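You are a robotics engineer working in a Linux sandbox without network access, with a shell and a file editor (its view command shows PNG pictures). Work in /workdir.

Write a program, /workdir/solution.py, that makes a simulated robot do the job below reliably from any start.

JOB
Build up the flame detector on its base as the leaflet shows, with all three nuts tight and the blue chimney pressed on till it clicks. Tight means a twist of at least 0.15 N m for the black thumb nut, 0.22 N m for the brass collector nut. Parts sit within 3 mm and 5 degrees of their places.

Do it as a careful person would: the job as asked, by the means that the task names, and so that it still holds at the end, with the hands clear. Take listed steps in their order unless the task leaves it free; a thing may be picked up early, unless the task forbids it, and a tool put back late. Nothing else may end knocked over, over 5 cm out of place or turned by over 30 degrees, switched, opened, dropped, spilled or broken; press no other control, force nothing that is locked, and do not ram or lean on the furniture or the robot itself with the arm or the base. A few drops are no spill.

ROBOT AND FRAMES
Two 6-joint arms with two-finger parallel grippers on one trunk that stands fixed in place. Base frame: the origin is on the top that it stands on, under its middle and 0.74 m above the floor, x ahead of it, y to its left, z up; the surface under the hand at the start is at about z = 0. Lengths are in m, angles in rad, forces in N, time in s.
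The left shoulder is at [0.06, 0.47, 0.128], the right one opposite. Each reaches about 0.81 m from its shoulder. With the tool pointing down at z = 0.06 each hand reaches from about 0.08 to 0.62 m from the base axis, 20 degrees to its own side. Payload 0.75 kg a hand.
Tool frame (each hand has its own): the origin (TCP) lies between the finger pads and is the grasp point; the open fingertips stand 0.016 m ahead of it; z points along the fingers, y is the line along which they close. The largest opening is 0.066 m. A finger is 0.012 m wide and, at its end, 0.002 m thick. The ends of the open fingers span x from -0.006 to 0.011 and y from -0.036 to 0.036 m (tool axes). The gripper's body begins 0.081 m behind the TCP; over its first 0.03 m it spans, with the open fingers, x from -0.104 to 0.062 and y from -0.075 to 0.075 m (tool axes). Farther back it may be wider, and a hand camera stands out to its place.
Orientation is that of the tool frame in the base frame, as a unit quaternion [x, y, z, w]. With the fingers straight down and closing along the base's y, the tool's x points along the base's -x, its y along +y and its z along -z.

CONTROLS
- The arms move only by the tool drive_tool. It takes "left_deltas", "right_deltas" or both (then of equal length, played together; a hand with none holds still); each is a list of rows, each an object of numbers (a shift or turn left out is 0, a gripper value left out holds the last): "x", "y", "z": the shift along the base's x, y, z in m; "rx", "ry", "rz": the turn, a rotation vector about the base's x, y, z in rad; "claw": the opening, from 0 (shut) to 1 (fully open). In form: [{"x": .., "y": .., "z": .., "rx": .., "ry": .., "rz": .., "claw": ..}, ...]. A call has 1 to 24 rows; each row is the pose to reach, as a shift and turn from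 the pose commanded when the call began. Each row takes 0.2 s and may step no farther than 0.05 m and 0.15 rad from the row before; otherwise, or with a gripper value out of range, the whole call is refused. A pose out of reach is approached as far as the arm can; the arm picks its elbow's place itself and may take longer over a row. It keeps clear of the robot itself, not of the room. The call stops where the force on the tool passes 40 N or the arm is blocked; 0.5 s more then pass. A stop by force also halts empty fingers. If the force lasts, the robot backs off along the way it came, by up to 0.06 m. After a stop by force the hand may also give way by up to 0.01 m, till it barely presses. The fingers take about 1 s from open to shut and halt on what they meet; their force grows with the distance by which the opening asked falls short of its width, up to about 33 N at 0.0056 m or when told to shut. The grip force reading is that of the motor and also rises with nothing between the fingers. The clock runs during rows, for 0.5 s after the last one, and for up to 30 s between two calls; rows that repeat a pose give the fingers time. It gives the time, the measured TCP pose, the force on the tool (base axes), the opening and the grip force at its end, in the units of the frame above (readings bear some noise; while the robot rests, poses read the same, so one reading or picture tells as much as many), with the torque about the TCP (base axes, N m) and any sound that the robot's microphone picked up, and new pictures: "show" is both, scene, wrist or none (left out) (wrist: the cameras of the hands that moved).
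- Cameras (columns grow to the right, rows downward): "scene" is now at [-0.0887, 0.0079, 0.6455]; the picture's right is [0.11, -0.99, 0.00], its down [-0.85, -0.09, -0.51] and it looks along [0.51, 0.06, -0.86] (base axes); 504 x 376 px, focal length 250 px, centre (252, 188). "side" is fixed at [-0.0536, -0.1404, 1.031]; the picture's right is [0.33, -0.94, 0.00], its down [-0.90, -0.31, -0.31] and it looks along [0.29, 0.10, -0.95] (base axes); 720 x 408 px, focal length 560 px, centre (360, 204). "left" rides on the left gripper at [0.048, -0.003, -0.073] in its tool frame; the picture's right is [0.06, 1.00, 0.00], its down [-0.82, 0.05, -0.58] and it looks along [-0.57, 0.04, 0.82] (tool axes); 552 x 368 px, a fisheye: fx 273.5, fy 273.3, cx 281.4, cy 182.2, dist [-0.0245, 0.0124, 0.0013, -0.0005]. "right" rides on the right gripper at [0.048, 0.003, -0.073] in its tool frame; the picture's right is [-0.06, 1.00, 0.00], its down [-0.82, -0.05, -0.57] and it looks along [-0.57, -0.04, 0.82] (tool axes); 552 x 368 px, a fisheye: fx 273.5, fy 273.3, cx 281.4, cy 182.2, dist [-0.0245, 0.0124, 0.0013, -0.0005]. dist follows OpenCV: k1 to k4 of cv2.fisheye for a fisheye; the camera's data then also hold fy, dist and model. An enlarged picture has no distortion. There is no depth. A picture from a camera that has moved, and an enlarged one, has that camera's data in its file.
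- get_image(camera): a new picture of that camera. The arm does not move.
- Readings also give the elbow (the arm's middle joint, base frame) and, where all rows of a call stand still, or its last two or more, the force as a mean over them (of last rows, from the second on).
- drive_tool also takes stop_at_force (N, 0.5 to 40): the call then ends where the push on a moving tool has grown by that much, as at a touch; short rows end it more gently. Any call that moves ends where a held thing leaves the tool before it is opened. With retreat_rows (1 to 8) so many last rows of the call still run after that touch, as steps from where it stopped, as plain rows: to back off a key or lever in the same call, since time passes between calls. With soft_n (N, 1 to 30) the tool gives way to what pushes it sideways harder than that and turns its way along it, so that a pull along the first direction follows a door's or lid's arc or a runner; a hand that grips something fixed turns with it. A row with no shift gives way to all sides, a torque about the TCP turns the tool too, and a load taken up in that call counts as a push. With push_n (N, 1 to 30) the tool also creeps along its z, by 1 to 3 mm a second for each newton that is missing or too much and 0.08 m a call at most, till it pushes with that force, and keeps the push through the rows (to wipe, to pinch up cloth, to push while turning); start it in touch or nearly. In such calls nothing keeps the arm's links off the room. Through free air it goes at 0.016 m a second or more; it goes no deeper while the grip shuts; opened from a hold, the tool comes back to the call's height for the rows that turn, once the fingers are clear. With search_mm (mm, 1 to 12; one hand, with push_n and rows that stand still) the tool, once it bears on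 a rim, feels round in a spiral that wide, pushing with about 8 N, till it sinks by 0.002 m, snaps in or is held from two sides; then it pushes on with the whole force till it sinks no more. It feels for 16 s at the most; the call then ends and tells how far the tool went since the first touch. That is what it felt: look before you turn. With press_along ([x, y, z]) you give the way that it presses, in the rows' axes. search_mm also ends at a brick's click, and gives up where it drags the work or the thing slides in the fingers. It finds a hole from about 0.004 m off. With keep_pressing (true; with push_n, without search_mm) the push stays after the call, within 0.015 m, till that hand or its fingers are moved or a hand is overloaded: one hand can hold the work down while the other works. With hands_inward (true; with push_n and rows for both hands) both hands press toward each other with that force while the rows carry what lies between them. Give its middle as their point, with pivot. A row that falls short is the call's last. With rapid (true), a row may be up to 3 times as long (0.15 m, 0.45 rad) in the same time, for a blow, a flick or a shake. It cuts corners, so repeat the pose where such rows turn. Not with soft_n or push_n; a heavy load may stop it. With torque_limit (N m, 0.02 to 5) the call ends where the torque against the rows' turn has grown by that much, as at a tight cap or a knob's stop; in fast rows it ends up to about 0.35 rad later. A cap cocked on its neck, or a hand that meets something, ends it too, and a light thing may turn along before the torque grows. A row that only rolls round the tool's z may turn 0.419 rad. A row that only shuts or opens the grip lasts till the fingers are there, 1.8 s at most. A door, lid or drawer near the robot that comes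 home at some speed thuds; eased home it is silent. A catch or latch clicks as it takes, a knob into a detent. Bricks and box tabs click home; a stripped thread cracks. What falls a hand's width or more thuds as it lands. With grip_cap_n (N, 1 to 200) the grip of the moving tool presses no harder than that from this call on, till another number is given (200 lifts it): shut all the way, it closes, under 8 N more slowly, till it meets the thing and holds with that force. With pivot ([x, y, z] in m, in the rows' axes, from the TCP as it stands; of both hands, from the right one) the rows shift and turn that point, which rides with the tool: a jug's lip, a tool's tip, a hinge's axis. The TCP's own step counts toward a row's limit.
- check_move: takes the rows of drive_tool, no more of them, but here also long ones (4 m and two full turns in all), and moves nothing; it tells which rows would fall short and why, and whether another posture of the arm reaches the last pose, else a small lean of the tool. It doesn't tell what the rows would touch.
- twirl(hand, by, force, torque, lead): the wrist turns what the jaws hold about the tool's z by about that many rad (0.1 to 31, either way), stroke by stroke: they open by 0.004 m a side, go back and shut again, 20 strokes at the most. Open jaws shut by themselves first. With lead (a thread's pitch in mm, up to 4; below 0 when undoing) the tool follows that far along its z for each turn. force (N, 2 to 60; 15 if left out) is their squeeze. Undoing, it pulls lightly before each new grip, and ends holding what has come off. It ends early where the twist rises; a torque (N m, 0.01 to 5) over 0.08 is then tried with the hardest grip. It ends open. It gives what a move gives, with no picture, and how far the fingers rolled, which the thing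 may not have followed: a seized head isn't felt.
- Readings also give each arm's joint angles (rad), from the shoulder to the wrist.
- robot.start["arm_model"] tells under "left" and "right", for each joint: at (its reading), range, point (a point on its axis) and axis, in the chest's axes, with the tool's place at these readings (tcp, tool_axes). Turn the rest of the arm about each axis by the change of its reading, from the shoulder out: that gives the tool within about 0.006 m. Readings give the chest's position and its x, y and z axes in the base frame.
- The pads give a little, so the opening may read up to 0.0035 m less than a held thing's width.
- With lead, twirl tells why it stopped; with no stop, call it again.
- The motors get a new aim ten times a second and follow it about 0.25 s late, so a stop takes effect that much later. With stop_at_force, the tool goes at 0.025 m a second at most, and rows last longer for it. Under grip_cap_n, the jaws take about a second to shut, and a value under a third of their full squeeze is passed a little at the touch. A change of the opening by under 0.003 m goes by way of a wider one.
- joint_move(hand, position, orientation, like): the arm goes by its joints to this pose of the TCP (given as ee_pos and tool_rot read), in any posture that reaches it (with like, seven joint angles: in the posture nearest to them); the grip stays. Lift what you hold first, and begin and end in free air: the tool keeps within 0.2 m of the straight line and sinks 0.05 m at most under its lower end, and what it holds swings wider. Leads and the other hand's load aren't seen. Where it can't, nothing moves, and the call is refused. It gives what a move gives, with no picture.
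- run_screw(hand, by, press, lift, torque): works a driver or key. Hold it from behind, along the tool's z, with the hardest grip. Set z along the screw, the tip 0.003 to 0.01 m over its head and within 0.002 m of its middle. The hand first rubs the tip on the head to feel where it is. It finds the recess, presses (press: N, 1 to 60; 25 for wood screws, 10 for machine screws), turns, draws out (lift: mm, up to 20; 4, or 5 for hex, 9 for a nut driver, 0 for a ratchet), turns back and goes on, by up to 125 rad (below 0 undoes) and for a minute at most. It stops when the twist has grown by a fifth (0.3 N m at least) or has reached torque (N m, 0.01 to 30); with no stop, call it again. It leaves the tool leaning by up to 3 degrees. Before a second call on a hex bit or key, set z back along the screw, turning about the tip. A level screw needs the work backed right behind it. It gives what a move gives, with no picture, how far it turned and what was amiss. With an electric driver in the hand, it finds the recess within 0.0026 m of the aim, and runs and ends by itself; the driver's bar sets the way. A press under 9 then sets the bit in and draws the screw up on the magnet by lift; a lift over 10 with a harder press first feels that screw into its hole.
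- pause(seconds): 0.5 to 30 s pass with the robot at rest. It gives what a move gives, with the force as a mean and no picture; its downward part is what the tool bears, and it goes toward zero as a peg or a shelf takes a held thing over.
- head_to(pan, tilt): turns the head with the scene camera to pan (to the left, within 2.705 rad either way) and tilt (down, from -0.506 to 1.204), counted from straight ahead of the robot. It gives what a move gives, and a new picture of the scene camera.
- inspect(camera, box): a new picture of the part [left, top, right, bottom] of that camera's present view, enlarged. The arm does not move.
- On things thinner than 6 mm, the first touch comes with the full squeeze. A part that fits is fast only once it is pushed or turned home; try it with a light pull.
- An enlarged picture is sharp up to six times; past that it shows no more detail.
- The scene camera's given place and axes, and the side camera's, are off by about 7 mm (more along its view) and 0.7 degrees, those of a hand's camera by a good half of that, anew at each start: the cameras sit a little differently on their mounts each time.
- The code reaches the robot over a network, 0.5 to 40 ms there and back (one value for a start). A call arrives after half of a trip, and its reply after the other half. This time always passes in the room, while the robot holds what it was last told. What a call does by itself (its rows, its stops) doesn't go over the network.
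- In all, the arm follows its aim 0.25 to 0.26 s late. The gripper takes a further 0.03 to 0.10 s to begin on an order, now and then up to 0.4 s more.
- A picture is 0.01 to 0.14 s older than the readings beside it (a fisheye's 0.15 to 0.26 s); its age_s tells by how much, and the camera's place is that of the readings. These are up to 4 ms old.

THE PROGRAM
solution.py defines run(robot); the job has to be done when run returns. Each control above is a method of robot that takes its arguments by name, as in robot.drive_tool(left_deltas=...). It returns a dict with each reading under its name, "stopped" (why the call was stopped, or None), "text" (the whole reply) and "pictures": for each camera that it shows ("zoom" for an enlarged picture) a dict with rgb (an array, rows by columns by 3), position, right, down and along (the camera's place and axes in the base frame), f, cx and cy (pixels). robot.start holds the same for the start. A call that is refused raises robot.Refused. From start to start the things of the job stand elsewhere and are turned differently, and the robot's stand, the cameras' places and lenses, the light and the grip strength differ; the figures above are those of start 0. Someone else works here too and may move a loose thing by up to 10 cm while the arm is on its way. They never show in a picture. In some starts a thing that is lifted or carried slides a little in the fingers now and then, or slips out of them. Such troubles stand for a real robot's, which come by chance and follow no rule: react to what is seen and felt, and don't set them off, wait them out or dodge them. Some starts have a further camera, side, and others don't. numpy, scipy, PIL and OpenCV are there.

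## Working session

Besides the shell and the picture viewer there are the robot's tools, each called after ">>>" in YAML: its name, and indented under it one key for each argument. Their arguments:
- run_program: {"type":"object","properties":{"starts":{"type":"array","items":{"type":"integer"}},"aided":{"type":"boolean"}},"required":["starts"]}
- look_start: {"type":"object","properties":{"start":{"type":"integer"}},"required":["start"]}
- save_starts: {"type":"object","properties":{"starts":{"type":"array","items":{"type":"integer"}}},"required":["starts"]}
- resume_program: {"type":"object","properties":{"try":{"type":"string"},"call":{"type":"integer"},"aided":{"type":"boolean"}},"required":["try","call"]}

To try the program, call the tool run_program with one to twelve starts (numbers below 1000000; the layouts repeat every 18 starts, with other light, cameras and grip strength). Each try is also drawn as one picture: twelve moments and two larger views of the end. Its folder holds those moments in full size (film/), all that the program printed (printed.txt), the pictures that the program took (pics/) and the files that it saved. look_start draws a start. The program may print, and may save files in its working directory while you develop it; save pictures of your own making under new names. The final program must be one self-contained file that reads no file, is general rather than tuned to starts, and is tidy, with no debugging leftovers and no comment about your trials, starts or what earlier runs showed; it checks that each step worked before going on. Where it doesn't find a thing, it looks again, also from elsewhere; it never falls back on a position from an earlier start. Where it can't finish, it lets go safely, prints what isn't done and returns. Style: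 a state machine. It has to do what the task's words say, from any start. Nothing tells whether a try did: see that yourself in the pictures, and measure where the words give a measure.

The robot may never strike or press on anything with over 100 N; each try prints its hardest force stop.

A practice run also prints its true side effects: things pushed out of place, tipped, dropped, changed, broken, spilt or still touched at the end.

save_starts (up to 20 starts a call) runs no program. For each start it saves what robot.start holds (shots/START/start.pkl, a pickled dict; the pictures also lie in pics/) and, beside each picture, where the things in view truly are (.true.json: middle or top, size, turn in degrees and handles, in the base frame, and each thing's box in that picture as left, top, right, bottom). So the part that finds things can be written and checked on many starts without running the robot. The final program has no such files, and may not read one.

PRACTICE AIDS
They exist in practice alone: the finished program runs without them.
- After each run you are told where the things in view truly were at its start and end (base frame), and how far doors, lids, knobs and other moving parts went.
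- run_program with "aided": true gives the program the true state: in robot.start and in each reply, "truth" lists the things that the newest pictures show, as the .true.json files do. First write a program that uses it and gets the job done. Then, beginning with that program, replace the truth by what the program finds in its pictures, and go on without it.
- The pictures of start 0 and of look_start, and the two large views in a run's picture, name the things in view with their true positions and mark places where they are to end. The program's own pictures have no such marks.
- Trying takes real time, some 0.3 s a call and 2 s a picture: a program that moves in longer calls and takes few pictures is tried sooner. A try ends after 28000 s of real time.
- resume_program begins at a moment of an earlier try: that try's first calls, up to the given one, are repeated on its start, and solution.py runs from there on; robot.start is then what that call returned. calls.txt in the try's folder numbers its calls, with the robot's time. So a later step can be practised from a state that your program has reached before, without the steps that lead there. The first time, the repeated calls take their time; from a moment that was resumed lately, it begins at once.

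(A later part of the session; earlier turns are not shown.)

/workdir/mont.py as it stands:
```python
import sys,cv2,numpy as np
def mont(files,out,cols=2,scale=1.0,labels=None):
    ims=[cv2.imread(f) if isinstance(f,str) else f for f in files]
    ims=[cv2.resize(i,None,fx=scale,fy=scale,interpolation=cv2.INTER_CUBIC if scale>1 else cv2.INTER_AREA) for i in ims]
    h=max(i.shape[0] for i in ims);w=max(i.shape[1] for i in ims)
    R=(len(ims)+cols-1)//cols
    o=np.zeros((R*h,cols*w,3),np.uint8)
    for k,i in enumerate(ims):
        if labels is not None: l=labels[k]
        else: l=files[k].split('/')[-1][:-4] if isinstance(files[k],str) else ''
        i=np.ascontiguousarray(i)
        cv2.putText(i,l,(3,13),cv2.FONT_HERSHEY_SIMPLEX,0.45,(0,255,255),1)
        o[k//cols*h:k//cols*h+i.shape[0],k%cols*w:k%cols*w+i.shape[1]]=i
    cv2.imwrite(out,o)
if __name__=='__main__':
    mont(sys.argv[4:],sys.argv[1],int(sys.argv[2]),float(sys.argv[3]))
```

```bash
cd /workdir; ls -la . src dev runs; cat src/a_geometry.py
```

```text
.:
total 56
drwxr-xr-x  8 agent agent  4096 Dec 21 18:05 .
drwxr-xr-x 22 root  root   4096 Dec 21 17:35 ..
drwxr-xr-x  2 agent agent  4096 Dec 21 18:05 dev
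-rw-r--r--  1 agent agent   858 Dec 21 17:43 mont.py
drwxr-xr-x  2 agent agent  4096 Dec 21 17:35 pics
drwxr-xr-x 17 agent agent  4096 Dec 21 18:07 runs
drwxr-xr-x 20 agent agent  4096 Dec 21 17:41 shots
-rw-r--r--  1 agent agent 14814 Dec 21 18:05 solution.py
drwxr-xr-x  2 agent agent  4096 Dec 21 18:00 src
drwxr-xr-x  3 agent agent  4096 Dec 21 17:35 start0

dev:
total 968
drwxr-xr-x 2 agent agent   4096 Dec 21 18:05 .
drwxr-xr-x 8 agent agent   4096 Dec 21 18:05 ..
-rw-r--r-- 1 agent agent   1511 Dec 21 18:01 armerr.py
-rw-r--r-- 1 agent agent    669 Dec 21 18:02 armerr2.py
-rw-r--r-- 1 agent agent   2217 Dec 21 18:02 armerr3.py
-rw-r--r-- 1 agent agent 923363 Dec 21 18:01 base_fits.pkl
-rw-r--r-- 1 agent agent    934 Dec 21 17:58 data.py
-rw-r--r-- 1 agent agent   2329 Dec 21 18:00 dimfit.py
-rw-r--r-- 1 agent agent   1674 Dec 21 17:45 e1.py
-rw-r--r-- 1 agent agent   1711 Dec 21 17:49 e2.py
-rw-r--r-- 1 agent agent   2085 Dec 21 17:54 e3.py
-rw-r--r-- 1 agent agent   3924 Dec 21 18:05 e4.py
-rw-r--r-- 1 agent agent   1129 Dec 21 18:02 lag.py
-rw-r--r-- 1 agent agent   1154 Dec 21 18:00 m_base.py
-rw-r--r-- 1 agent agent   1687 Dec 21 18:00 m_base2.py
-rw-r--r-- 1 agent agent   3661 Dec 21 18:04 m_parts.py
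-rw-r--r-- 1 agent agent   2834 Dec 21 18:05 xlib.py

runs:
total 68
drwxr-xr-x 17 agent agent 4096 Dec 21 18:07 .
drwxr-xr-x  8 agent agent 4096 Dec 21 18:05 ..
drwxr-xr-x  4 agent agent 4096 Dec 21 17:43 002_start0
drwxr-xr-x  4 agent agent 4096 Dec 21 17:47 003_start0
drwxr-xr-x  4 agent agent 4096 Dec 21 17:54 004_start0
drwxr-xr-x  4 agent agent 4096 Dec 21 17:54 004_start1
drwxr-xr-x  4 agent agent 4096 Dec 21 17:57 005_start0
drwxr-xr-x  4 agent agent 4096 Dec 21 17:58 005_start4
drwxr-xr-x  4 agent agent 4096 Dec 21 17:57 005_start6
drwxr-xr-x  4 agent agent 4096 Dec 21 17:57 005_start7
drwxr-xr-x  4 agent agent 4096 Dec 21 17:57 005_start8
drwxr-xr-x  4 agent agent 4096 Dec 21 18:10 006_start0
drwxr-xr-x  4 agent agent 4096 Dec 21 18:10 006_start1
drwxr-xr-x  4 agent agent 4096 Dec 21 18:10 006_start11
drwxr-xr-x  4 agent agent 4096 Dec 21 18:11 006_start3
drwxr-xr-x  4 agent agent 4096 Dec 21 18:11 006_start5
drwxr-xr-x  4 agent agent 4096 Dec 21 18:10 006_start9

src:
total 28
drwxr-xr-x 2 agent agent 4096 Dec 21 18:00 .
drwxr-xr-x 8 agent agent 4096 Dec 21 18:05 ..
-rw-r--r-- 1 agent agent 8056 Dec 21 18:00 a_geometry.py
-rw-r--r-- 1 agent agent 9321 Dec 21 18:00 c_vision.py
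import numpy as np
import cv2
from scipy.spatial.transform import Rotation

MM = 0.001
DEG = np.pi / 180
X, Y, Z = np.eye(3)


# ---------------------------------------------------------------------------
# Poses (4 x 4 matrices)
# ---------------------------------------------------------------------------

def unit(v):
    return np.asarray(v, float) / (np.linalg.norm(v) + 1e-12)


def rot(vector):
    return Rotation.from_rotvec(np.array(vector, float)).as_matrix()


def rotvec(R):
    return Rotation.from_matrix(R).as_rotvec()


def pose(p=(0, 0, 0), R=np.eye(3)):
    T = np.eye(4)
    T[:3, :3], T[:3, 3] = R, p
    return T


def inv(T):
    return pose(-T[:3, :3].T @ T[:3, 3], T[:3, :3].T)


def apply(T, points):
    return np.asarray(points, float) @ T[:3, :3].T + T[:3, 3]


def shifted(T, shift):
    return pose(T[:3, 3] + shift, T[:3, :3])


def nudged(T, step):
    """T shifted by step[:3] and turned about its own origin by step[3:]."""
    return pose(T[:3, 3] + step[:3], rot(step[3:]) @ T[:3, :3])


def gap(T, goal):
    """The step that takes T to goal."""
    return np.r_[goal[:3, 3] - T[:3, 3], rotvec(goal[:3, :3] @ T[:3, :3].T)]


def angle(a, b):
    return np.arctan2(np.linalg.norm(np.cross(a, b)), np.dot(a, b))


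def swing(a, b):
    """The shortest rotation that turns direction a into direction b."""
    axis = np.cross(unit(a), unit(b))
    if np.linalg.norm(axis) < 1e-6:
        axis = np.cross(a, [0.6, 0.8, 0.01])
    return rot(unit(axis) * angle(a, b))


def wrap(a):
    return (a + np.pi) % (2 * np.pi) - np.pi


def heading(v):
    return np.arctan2(v[1], v[0])


def level(direction):
    return np.array([np.cos(direction), np.sin(direction), 0.0])


# ---------------------------------------------------------------------------
# Solids: each gives the edges that an eye would see and tells what it hides
# ---------------------------------------------------------------------------

def segment(a, b, spacing):
    count = max(1, int(np.linalg.norm(b - a) / spacing))
    along = (np.arange(count)[:, None] + 0.5) / count
    return a + along * (b - a), np.tile(unit(b - a), (count, 1))


def circle(centre, radius, spacing):
    count = max(8, int(2 * np.pi * radius / spacing))
    a = (np.arange(count) + 0.5) * 2 * np.pi / count
    c, s, o = np.cos(a), np.sin(a), np.zeros(count)
    return centre + radius * np.c_[c, s, o], np.c_[-s, c, o]


def joined(pieces):
    pieces = pieces or [(np.zeros((0, 3)), np.zeros((0, 3)))]
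    return np.vstack([p for p, _ in pieces]), np.vstack([d for _, d in pieces])


class Turned:
    """A solid of revolution about z. The closed outline is given as (radius, z) in mm,
    anticlockwise; a third entry marks a corner that shows no edge."""

    def __init__(self, outline):
        self.outline = np.array([corner[:2] for corner in outline], float) * MM
        self.sharp = [len(corner) == 2 and corner[0] > 0 for corner in outline]

    def edges(self, eye, spacing):
        pieces = [circle(z * Z, r, spacing) for (r, z), sharp in zip(self.outline, self.sharp) if sharp]
        reach, towards = np.hypot(eye[0], eye[1]), heading(eye)
        for (r0, z0), (r1, z1) in zip(self.outline, np.roll(self.outline, -1, 0)):
            if z1 - z0 < 1.5 * MM or min(r0, r1) == 0:
                continue
            radius_at_eye = r0 + (r1 - r0) * (eye[2] - z0) / (z1 - z0)
            if abs(radius_at_eye) < reach:
                for side in (-1, 1):
                    out = level(towards + side * np.arccos(radius_at_eye / reach))
                    pieces.append(segment(r0 * out + z0 * Z, r1 * out + z1 * Z, spacing))
        return joined(pieces)

    def hides(self, points, eye):
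        ray = eye - points
        ray /= np.linalg.norm(ray, axis=1)[:, None]
        ray[:, 2] += 1e-9
        (r0, z0), (r1, z1) = self.outline.T, np.roll(self.outline, -1, 0).T
        px, py, pz, dx, dy, dz = [v[:, None] for v in (*points.T, *ray.T)]
        flat, near = np.abs(z1 - z0) < 1e-7, 0.35 * MM
        t = (z0[flat] - pz) / dz
        r = np.hypot(px + t * dx, py + t * dy)
        hit = ((t > near) & (r > np.minimum(r0, r1)[flat]) & (r < np.maximum(r0, r1)[flat])).any(1)
        r0, z0, r1, z1 = r0[~flat], z0[~flat], r1[~flat], z1[~flat]
        slope = (r1 - r0) / (z1 - z0)
        here = r0 + slope * (pz - z0)
        a = dx ** 2 + dy ** 2 - (slope * dz) ** 2 + 1e-12
        b = px * dx + py * dy - here * slope * dz
        disc = b ** 2 - a * (px ** 2 + py ** 2 - here ** 2)
        for side in (-1, 1):
            t = (-b + side * np.sqrt(np.maximum(disc, 0))) / a
            z = pz + t * dz
            hit |= ((disc > 1e-12) & (t > near) & (z > np.minimum(z0, z1)) & (z < np.maximum(z0, z1))).any(1)
        return hit


class Prism:
    """A convex polygon (anticlockwise, mm) drawn out along z, with through holes (x, y, radius)."""

    def __init__(self, corners, bottom, top, holes=(), foot_shows=True):
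        self.corners = np.array(corners, float) * MM
        self.bottom, self.top, self.foot_shows = bottom * MM, top * MM, foot_shows
        self.holes = np.array(holes, float).reshape(-1, 3) * MM
        side = np.roll(self.corners, -1, 0) - self.corners
        out = np.c_[side[:, 1], -side[:, 0], np.zeros(len(side))] / np.linalg.norm(side, axis=1)[:, None]
        self.normals = np.vstack([out, Z, -Z])
        self.limits = np.r_[(out[:, :2] * self.corners).sum(1), self.top, -self.bottom]

    def edges(self, eye, spacing):
        pieces = []
        for a, b in zip(self.corners, np.roll(self.corners, -1, 0)):
            pieces.append(segment(np.r_[a, self.top], np.r_[b, self.top], spacing))
            if self.foot_shows:
                pieces.append(segment(np.r_[a, self.bottom], np.r_[b, self.bottom], spacing))
            if self.top - self.bottom > 3 * MM:
                pieces.append(segment(np.r_[a, self.bottom], np.r_[a, self.top], spacing))
        face = self.top if eye[2] > self.top else self.bottom
        pieces += [circle(np.array([x, y, face]), r, spacing / 2) for x, y, r in self.holes]
        return joined(pieces)

    def hides(self, points, eye):
        ray = eye - points
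        hit = crosses(self.normals, self.limits - 0.05 * MM, points, ray)
        ends = [points[:, :2] + ray[:, :2] * np.maximum((z - points[:, 2:]) / (ray[:, 2:] + 1e-12), 0)
                for z in (self.bottom, self.top)]
        for x, y, r in self.holes:
            hit &= np.maximum(*[np.hypot(e[:, 0] - x, e[:, 1] - y) for e in ends]) > r + 0.02 * MM
        return hit


def crosses(normals, limits, points, rays):
    """Which rays pass through the convex body normals . x <= limits."""
    speed = rays @ normals.T + 1e-15
    t = (limits - points @ normals.T) / speed
    return np.where(speed < 0, t, 0).max(1).clip(0) < np.where(speed > 0, t, 1).min(1).clip(None, 1)


def rectangle(x0, x1, y0, y1):
    return [(x0, y0), (x1, y0), (x1, y1), (x0, y1)]


def hexagon(radius, turn=0.0):
    return [radius * level(turn + k * np.pi / 3)[:2] for k in range(6)]


class Body:
    """Solids that move together, each with its pose in the body's frame."""

    def __init__(self, *members):
        self.members = [m if isinstance(m, tuple) else (m, np.eye(4)) for m in members]

    def edges(self, eye, spacing):
        pieces = []
        for solid, T in self.members:
            points, directions = solid.edges(apply(inv(T), eye), spacing)
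            pieces.append((apply(T, points), directions @ T[:3, :3].T))
        return joined(pieces)

    def hides(self, points, eye):
        hit = np.zeros(len(points), bool)
        for solid, T in self.members:
            back = inv(T)
            hit |= solid.hides(apply(back, points), apply(back, eye))
        return hit


class Screen:
    """A solid that hides what lies behind it but whose own edges are not used."""

    def __init__(self, solid):
        self.hides = solid.hides

    def edges(self, eye, spacing):
        return joined([])


def at(x=0.0, y=0.0, z=0.0, R=np.eye(3)):
    return pose(np.array([x, y, z]) * MM, R)
```

```bash
cd /workdir; cat src/c_vision.py; cat dev/xlib.py; cat dev/data.py
```

```text
# ---------------------------------------------------------------------------
# Fitting solids to the edges in a picture
# ---------------------------------------------------------------------------

def camera_pose(picture):
    axes = np.column_stack([picture["right"], picture["down"], picture["along"]])
    return pose(picture["position"], Rotation.from_matrix(axes).as_matrix())


class View:
    """An enlarged (pinhole) picture with the pose of its camera."""

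    def __init__(self, picture, T):
        self.T, self.f, self.rgb = T, picture["f"], picture["rgb"]
        self.centre = np.array([picture["cx"], picture["cy"]]) - 0.5
        self.size = np.array(self.rgb.shape[1::-1])
        self.light = np.log(self.rgb.astype(np.float32) + 30)
        self.cache = {}

    @property
    def eye(self):
        return self.T[:3, 3]

    def project(self, points):
        local = apply(inv(self.T), points)
        return self.centre + self.f * local[..., :2] / np.maximum(local[..., 2:], 1e-3)

    def ray(self, pixel):
        return self.T[:3, :3] @ np.r_[(np.asarray(pixel) - self.centre) / self.f, 1]

    def depth(self, point):
        return (point - self.eye) @ self.T[:3, 2]

    def on_level(self, pixel, z):
        ray = self.ray(pixel)
        return self.eye + ray * (z - self.eye[2]) / ray[2]

    def slopes(self, blur):
        """Brightness slopes along columns and rows, scaled so that a step reads as its height."""
        if blur not in self.cache:
            soft = cv2.GaussianBlur(self.light, (0, 0), blur)
            scale = np.hypot(blur, 1.0) * 2.5 / 8
            self.cache[blur] = [cv2.Sobel(soft, cv2.CV_32F, *d, scale=scale) for d in ((1, 0), (0, 1))]
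        return self.cache[blur]

    def directions(self, shrink):
        """Edge directions as doubled angles, near unit length on any clear edge."""
        if ("directions", shrink) not in self.cache:
            gx, gy = self.slopes(max(0.8, 0.45 * shrink))
            field = np.dstack([(gx * gx - gy * gy).mean(2), (2 * gx * gy).mean(2)])
            field /= (gx * gx + gy * gy).mean(2)[..., None] + FAINT ** 2
            if shrink > 1:
                rows, columns = self.size[::-1] // shrink * shrink
                field = cv2.resize(field[:rows, :columns], None, fx=1 / shrink, fy=1 / shrink,
                                   interpolation=cv2.INTER_AREA)
            self.cache["directions", shrink] = field
        return self.cache["directions", shrink]


FAINT = 0.07


def outline(view, body, T, screens=(), step=5.0, clip=True):
    """The body's visible edge points: their places, pixels and normals in the picture."""
    eye = apply(inv(T), view.eye)
    points, directions = body.edges(eye, step * max(view.depth(T[:3, 3]), 0.03) / view.f)
    seen = ~body.hides(points, eye)
    points, directions = apply(T, points[seen]), directions[seen] @ T[:3, :3].T
    pixels = view.project(points)
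    along = view.project(points + 1e-5 * directions) - pixels
    length = np.linalg.norm(along, axis=1)
    seen = length > 0.15 * 1e-5 * view.f / view.depth(T[:3, 3])
    if clip:
        seen &= ((pixels > 2) & (pixels < view.size - 3)).all(1)
    for other, U in screens:
        back = inv(U)
        seen &= ~other.hides(apply(back, points), apply(back, view.eye))
    normals = np.c_[along[:, 1], -along[:, 0]][seen] / length[seen, None]
    return points[seen], pixels[seen], normals


def sample(image, pixels):
    pixels = pixels.astype(np.float32)
    return cv2.remap(image, pixels[..., 0], pixels[..., 1], cv2.INTER_LINEAR, borderMode=cv2.BORDER_REPLICATE)


def nearest_edges(view, pixels, normals, reach):
    """Along each normal, the offset (px) of the most likely edge, and how clear it is (0 to 1)."""
    stride = 0.5 if reach <= 3 else 1.0
    offsets = np.arange(-reach - stride, reach + 1.5 * stride, stride)
    spots = pixels[:, None] + offsets[None, :, None] * normals[:, None]
    gx, gy = [sample(g, spots) for g in view.slopes(0.8 if reach <= 4 else 1.5)]
    nx, ny = normals[:, None, None, 0], normals[:, None, None, 1]
    across, along = ((gx * nx + gy * ny) ** 2).mean(2), ((gy * nx - gx * ny) ** 2).mean(2)
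    clear = np.maximum(across - 3 * along, 0) / (across + FAINT ** 2)
    height = np.sqrt(across)
    before, middle, after = height[:, :-2], height[:, 1:-1], height[:, 2:]
    merit = ((middle >= before) & (middle > after)) * clear[:, 1:-1] * middle ** 0.25
    merit *= np.exp(-0.5 * (offsets[1:-1] / (0.6 * reach)) ** 2)
    pick = np.arange(len(pixels)), merit.argmax(1)
    bend = np.minimum(before[pick] - 2 * middle[pick] + after[pick], -1e-6)
    offset = offsets[1:-1][pick[1]] + stride * np.clip(0.5 * (before[pick] - after[pick]) / bend, -0.5, 0.5)
    return offset, clear[:, 1:-1][pick] * (merit[pick] > 0)


def pixel_shifts(view, points, normals):
    """How far each edge point's pixel moves along its normal as the point moves (px per m)."""
    local = apply(inv(view.T), points)
    slope = np.c_[normals, -(normals * local[:, :2]).sum(1) / local[:, 2]] * (view.f / local[:, 2:])
    return slope @ view.T[:3, :3].T


class Fit:
    """A pose, the share of the body's outline that was found there, and the pose's information matrix."""

    def __init__(self, T, support=0.0, information=np.zeros((6, 6)), count=0):
        self.T, self.support, self.information, self.count = T, support, information, count


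def spread(shift, turn):
    """An information matrix from standard deviations in place and turn."""
    return np.diag(1 / np.r_[np.broadcast_to(shift, 3), np.broadcast_to(turn, 3)] ** 2)


def fit(views, body, T, belief, screens=(), reaches=(10, 6, 4, 3, 2, 2), expected=None):
    """Draws the body's pose onto the edges in the views, held to the expected pose by the belief."""
    expected = T if expected is None else expected
    result = Fit(T)
    for reach in reaches:
        rows, offsets, weights = [], [], []
        for view in views:
            points, pixels, normals = outline(view, body, T, screens)
            if len(points):
                offset, clear = nearest_edges(view, pixels, normals, reach)
                shifts = pixel_shifts(view, points, normals)
                rows.append(np.c_[shifts, np.cross(points - T[:3, 3], shifts)])
                offsets.append(offset)
                weights.append(clear)
        if sum(map(len, rows)) < 12:
            return Fit(T)
        J, offset, clear = np.vstack(rows), np.concatenate(offsets), np.concatenate(weights)
        step, pull = np.zeros(6), gap(T, expected)
        for scale in np.array([1, 0.5, 0.3, 0.3]) * reach:
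            weight = clear / (1 + ((offset - J @ step) / scale) ** 2) ** 2 / (EDGE_NOISE * max(1, reach / 4)) ** 2
            information = J.T @ (weight[:, None] * J)
            step = np.linalg.solve(information + belief, J.T @ (weight * offset) + belief @ pull)
        T = nudged(T, step)
        support = np.mean(clear * np.exp(-0.5 * (offset - J @ step) ** 2))
        result = Fit(T, support, information, len(J))
    return result


EDGE_NOISE = 1.5


def slide(view, body, T, radius, screens=(), peaks=1):
    """Slides the body's outline over the picture, up to radius (m) sideways.
    Gives the best places as (score, pose)."""
    _, pixels, normals = outline(view, body, T, screens, clip=False)
    if len(pixels) < 12:
        return []
    depth = view.depth(T[:3, 3])
    shrink = int(np.clip(np.ptp(pixels, axis=0).max() / 45, 1, 6))
    field = view.directions(shrink)
    reach = int(radius * view.f / depth / shrink) + 1
    cells = np.round((pixels + 0.5) / shrink - 0.5).astype(int)
    low, high = cells.min(0), cells.max(0) + 1
    if (high - low).max() > 600:
        return []
    stencil = np.zeros((*(high - low)[::-1], 2), np.float32)
    doubled = np.c_[normals[:, 0] ** 2 - normals[:, 1] ** 2, 2 * normals[:, 0] * normals[:, 1]]
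    np.add.at(stencil, (cells[:, 1] - low[1], cells[:, 0] - low[0]), doubled / len(cells))
    window = cv2.warpAffine(field, np.c_[np.eye(2), reach - low], tuple(high - low + 2 * reach),
                            flags=cv2.INTER_NEAREST)
    scores = cv2.matchTemplate(window, stencil, cv2.TM_CCORR)
    found = []
    for _ in range(peaks):
        _, score, _, place = cv2.minMaxLoc(scores)
        cv2.circle(scores, place, max(3, int((high - low).min() / 5)), -1, -1)
        pixel = view.project(T[:3, 3]) + (np.array(place) - reach) * shrink
        ray, old = view.ray(pixel), T[:3, 3] - view.eye
        found.append((score, pose(view.eye + unit(ray) * np.linalg.norm(old), T[:3, :3])))
    return found


def locate(view, body, guesses, radius, belief, screens=(), peaks=2, keep=5):
    """Finds a body from rough guesses of its pose: slides each, then fits the best few."""
    found = sorted((hit for T in guesses for hit in slide(view, body, T, radius, screens, peaks)),
                   key=lambda hit: -hit[0])
    fits = [fit([view], body, T, belief, screens, (16, 12, 8, 6, 4, 3)) for _, T in found[:keep]]
    best = max(fits, key=lambda f: f.support, default=None)
    if best is None:
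        return Fit(guesses[0])
    return fit([view], body, best.T, belief, screens, (3, 2, 2))


def nearer_and_farther(view, T, shares=(0.93, 1.0, 1.07)):
    return [pose(view.eye + share * (T[:3, 3] - view.eye), T[:3, :3]) for share in shares]
import numpy as np, pickle, time, cv2
from scipy.spatial.transform import Rotation as Rot
DOWN=np.diag([-1.0,1.0,-1.0])
def rv(v): return Rot.from_rotvec(np.asarray(v,float)).as_matrix()
def Rz(a): return rv([0,0,a])
def logR(R): return Rot.from_matrix(R).as_rotvec()
class Xp:
    def __init__(s,robot):
        s.robot=robot; s.last=robot.start; s.log=[]; s.npic=0; s.t0=time.time()
        s.rec('start',{},robot.start)
    def rec(s,name,kw,r):
        d={k:v for k,v in r.items() if k!='pictures'}
        d['pictures']={c:{a:b for a,b in p.items() if a!='rgb'} for c,p in r.get('pictures',{}).items()}
        d['pic']=s.npic if d['pictures'] else None
        if d['pictures']: s.npic+=1
        d['wall']=time.time()-s.t0
        s.log.append((name,kw,d))
    def call(s,name,tag=None,**kw):
        r=getattr(s.robot,name)(**kw); s.rec(name,dict(kw,tag=tag),r)
        if 'left_ee_pos' in r or 'right_ee_pos' in r: s.last={**s.last,**r}
        if r.get('stopped'): print('STOPPED',name,r['stopped'])
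        return r
    def save(s): pickle.dump(s.log,open('log.pkl','wb'))
    def pose(s,h): return np.array(s.last[h+'_ee_pos']),Rot.from_quat(s.last[h+'_tool_rot']).as_matrix()
    def shift(s,h,d=(0,0,0),w=(0,0,0),claw=None,step=0.03,astep=0.12,hold=0,**kw):
        d=np.array(d,float);w=np.array(w,float)
        n=max(1,int(np.ceil(max(np.linalg.norm(d)/step,np.linalg.norm(w)/astep))))
        parts=int(np.ceil(n/20)); n=int(np.ceil(n/parts))
        for _ in range(parts):
            rows=[]
            for k in list(range(1,n+1))+[n]*hold:
                a=d*k/n/parts;b=w*k/n/parts
                row=dict(x=a[0],y=a[1],z=a[2],rx=b[0],ry=b[1],rz=b[2])
                if claw is not None: row['claw']=claw
                rows.append({k:float(v) for k,v in row.items()})
            r=s.call('drive_tool',**{h+'_deltas':rows},**kw)
            if r['stopped']: break
        return r
    def go(s,h,p,R=None,fix=0,**kw):
        for i in range(1+fix):
            p0,R0=s.pose(h)
            r=s.shift(h,np.array(p)-p0,logR(R@R0.T) if R is not None else (0,0,0),**kw)
        return r
    def pic(s,cam,tag=None): return s.call('get_image',tag=tag,camera=cam)['pictures'][cam]
    def zoom(s,cam,box,tag=None): return s.call('inspect',tag=tag,camera=cam,box=[int(round(b)) for b in box])['pictures']['zoom']
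def project(p,P):
    d=np.atleast_2d(P)-p['position']; x,y,z=d@p['right'],d@p['down'],d@p['along']
    if p.get('model')=='fisheye':
        r=np.hypot(x,y)+1e-12; th=np.arctan2(r,z); k=p['dist']
        td=th*(1+k[0]*th**2+k[1]*th**4+k[2]*th**6+k[3]*th**8)
        return np.c_[p['cx']+p['f']*td*x/r,p['cy']+p['fy']*td*y/r]
    return np.c_[p['cx']+p['f']*x/z,p['cy']+p.get('fy',p['f'])*y/z]
def box_at(uv,w,h,W,H):
    l=np.clip(uv[0]-w/2,0,W-w);t=np.clip(uv[1]-h/2,0,H-h)
    return [l,t,l+w,t+h]
import pickle,glob,json,cv2,numpy as np,os,sys
sys.path.insert(0,'/workdir')
from mont import mont
def load(run):
    """list of (tag, picture dict with rgb, last readings)"""
    d='/workdir/runs/'+run
    log=pickle.load(open(d+'/log.pkl','rb'))
    out=[];last={}
    for i,(n,kw,r) in enumerate(log):
        if 'left_ee_pos' in r or 'right_ee_pos' in r: last={**last,**r}
        for c,p in r['pictures'].items():
            out.append(dict(i=i,tag=kw.get('tag'),cam=kw.get('camera',c),kind=c,p=p,r=last,truth=r.get('truth')))
    files=sorted(glob.glob(d+'/pics/*.png'))
    assert len(files)==len(out),(len(files),len(out))
    by={}
    for f in files: by.setdefault(os.path.basename(f)[4:-4] if os.path.basename(f)[3]=='_' else os.path.basename(f)[5:-4],[]).append(f)
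    for o in out:
        o['file']=by[o['kind']].pop(0)
    return out
def rgb(o):
    o['p']['rgb']=cv2.imread(o['file'])[:,:,::-1].copy(); return o['p']
```

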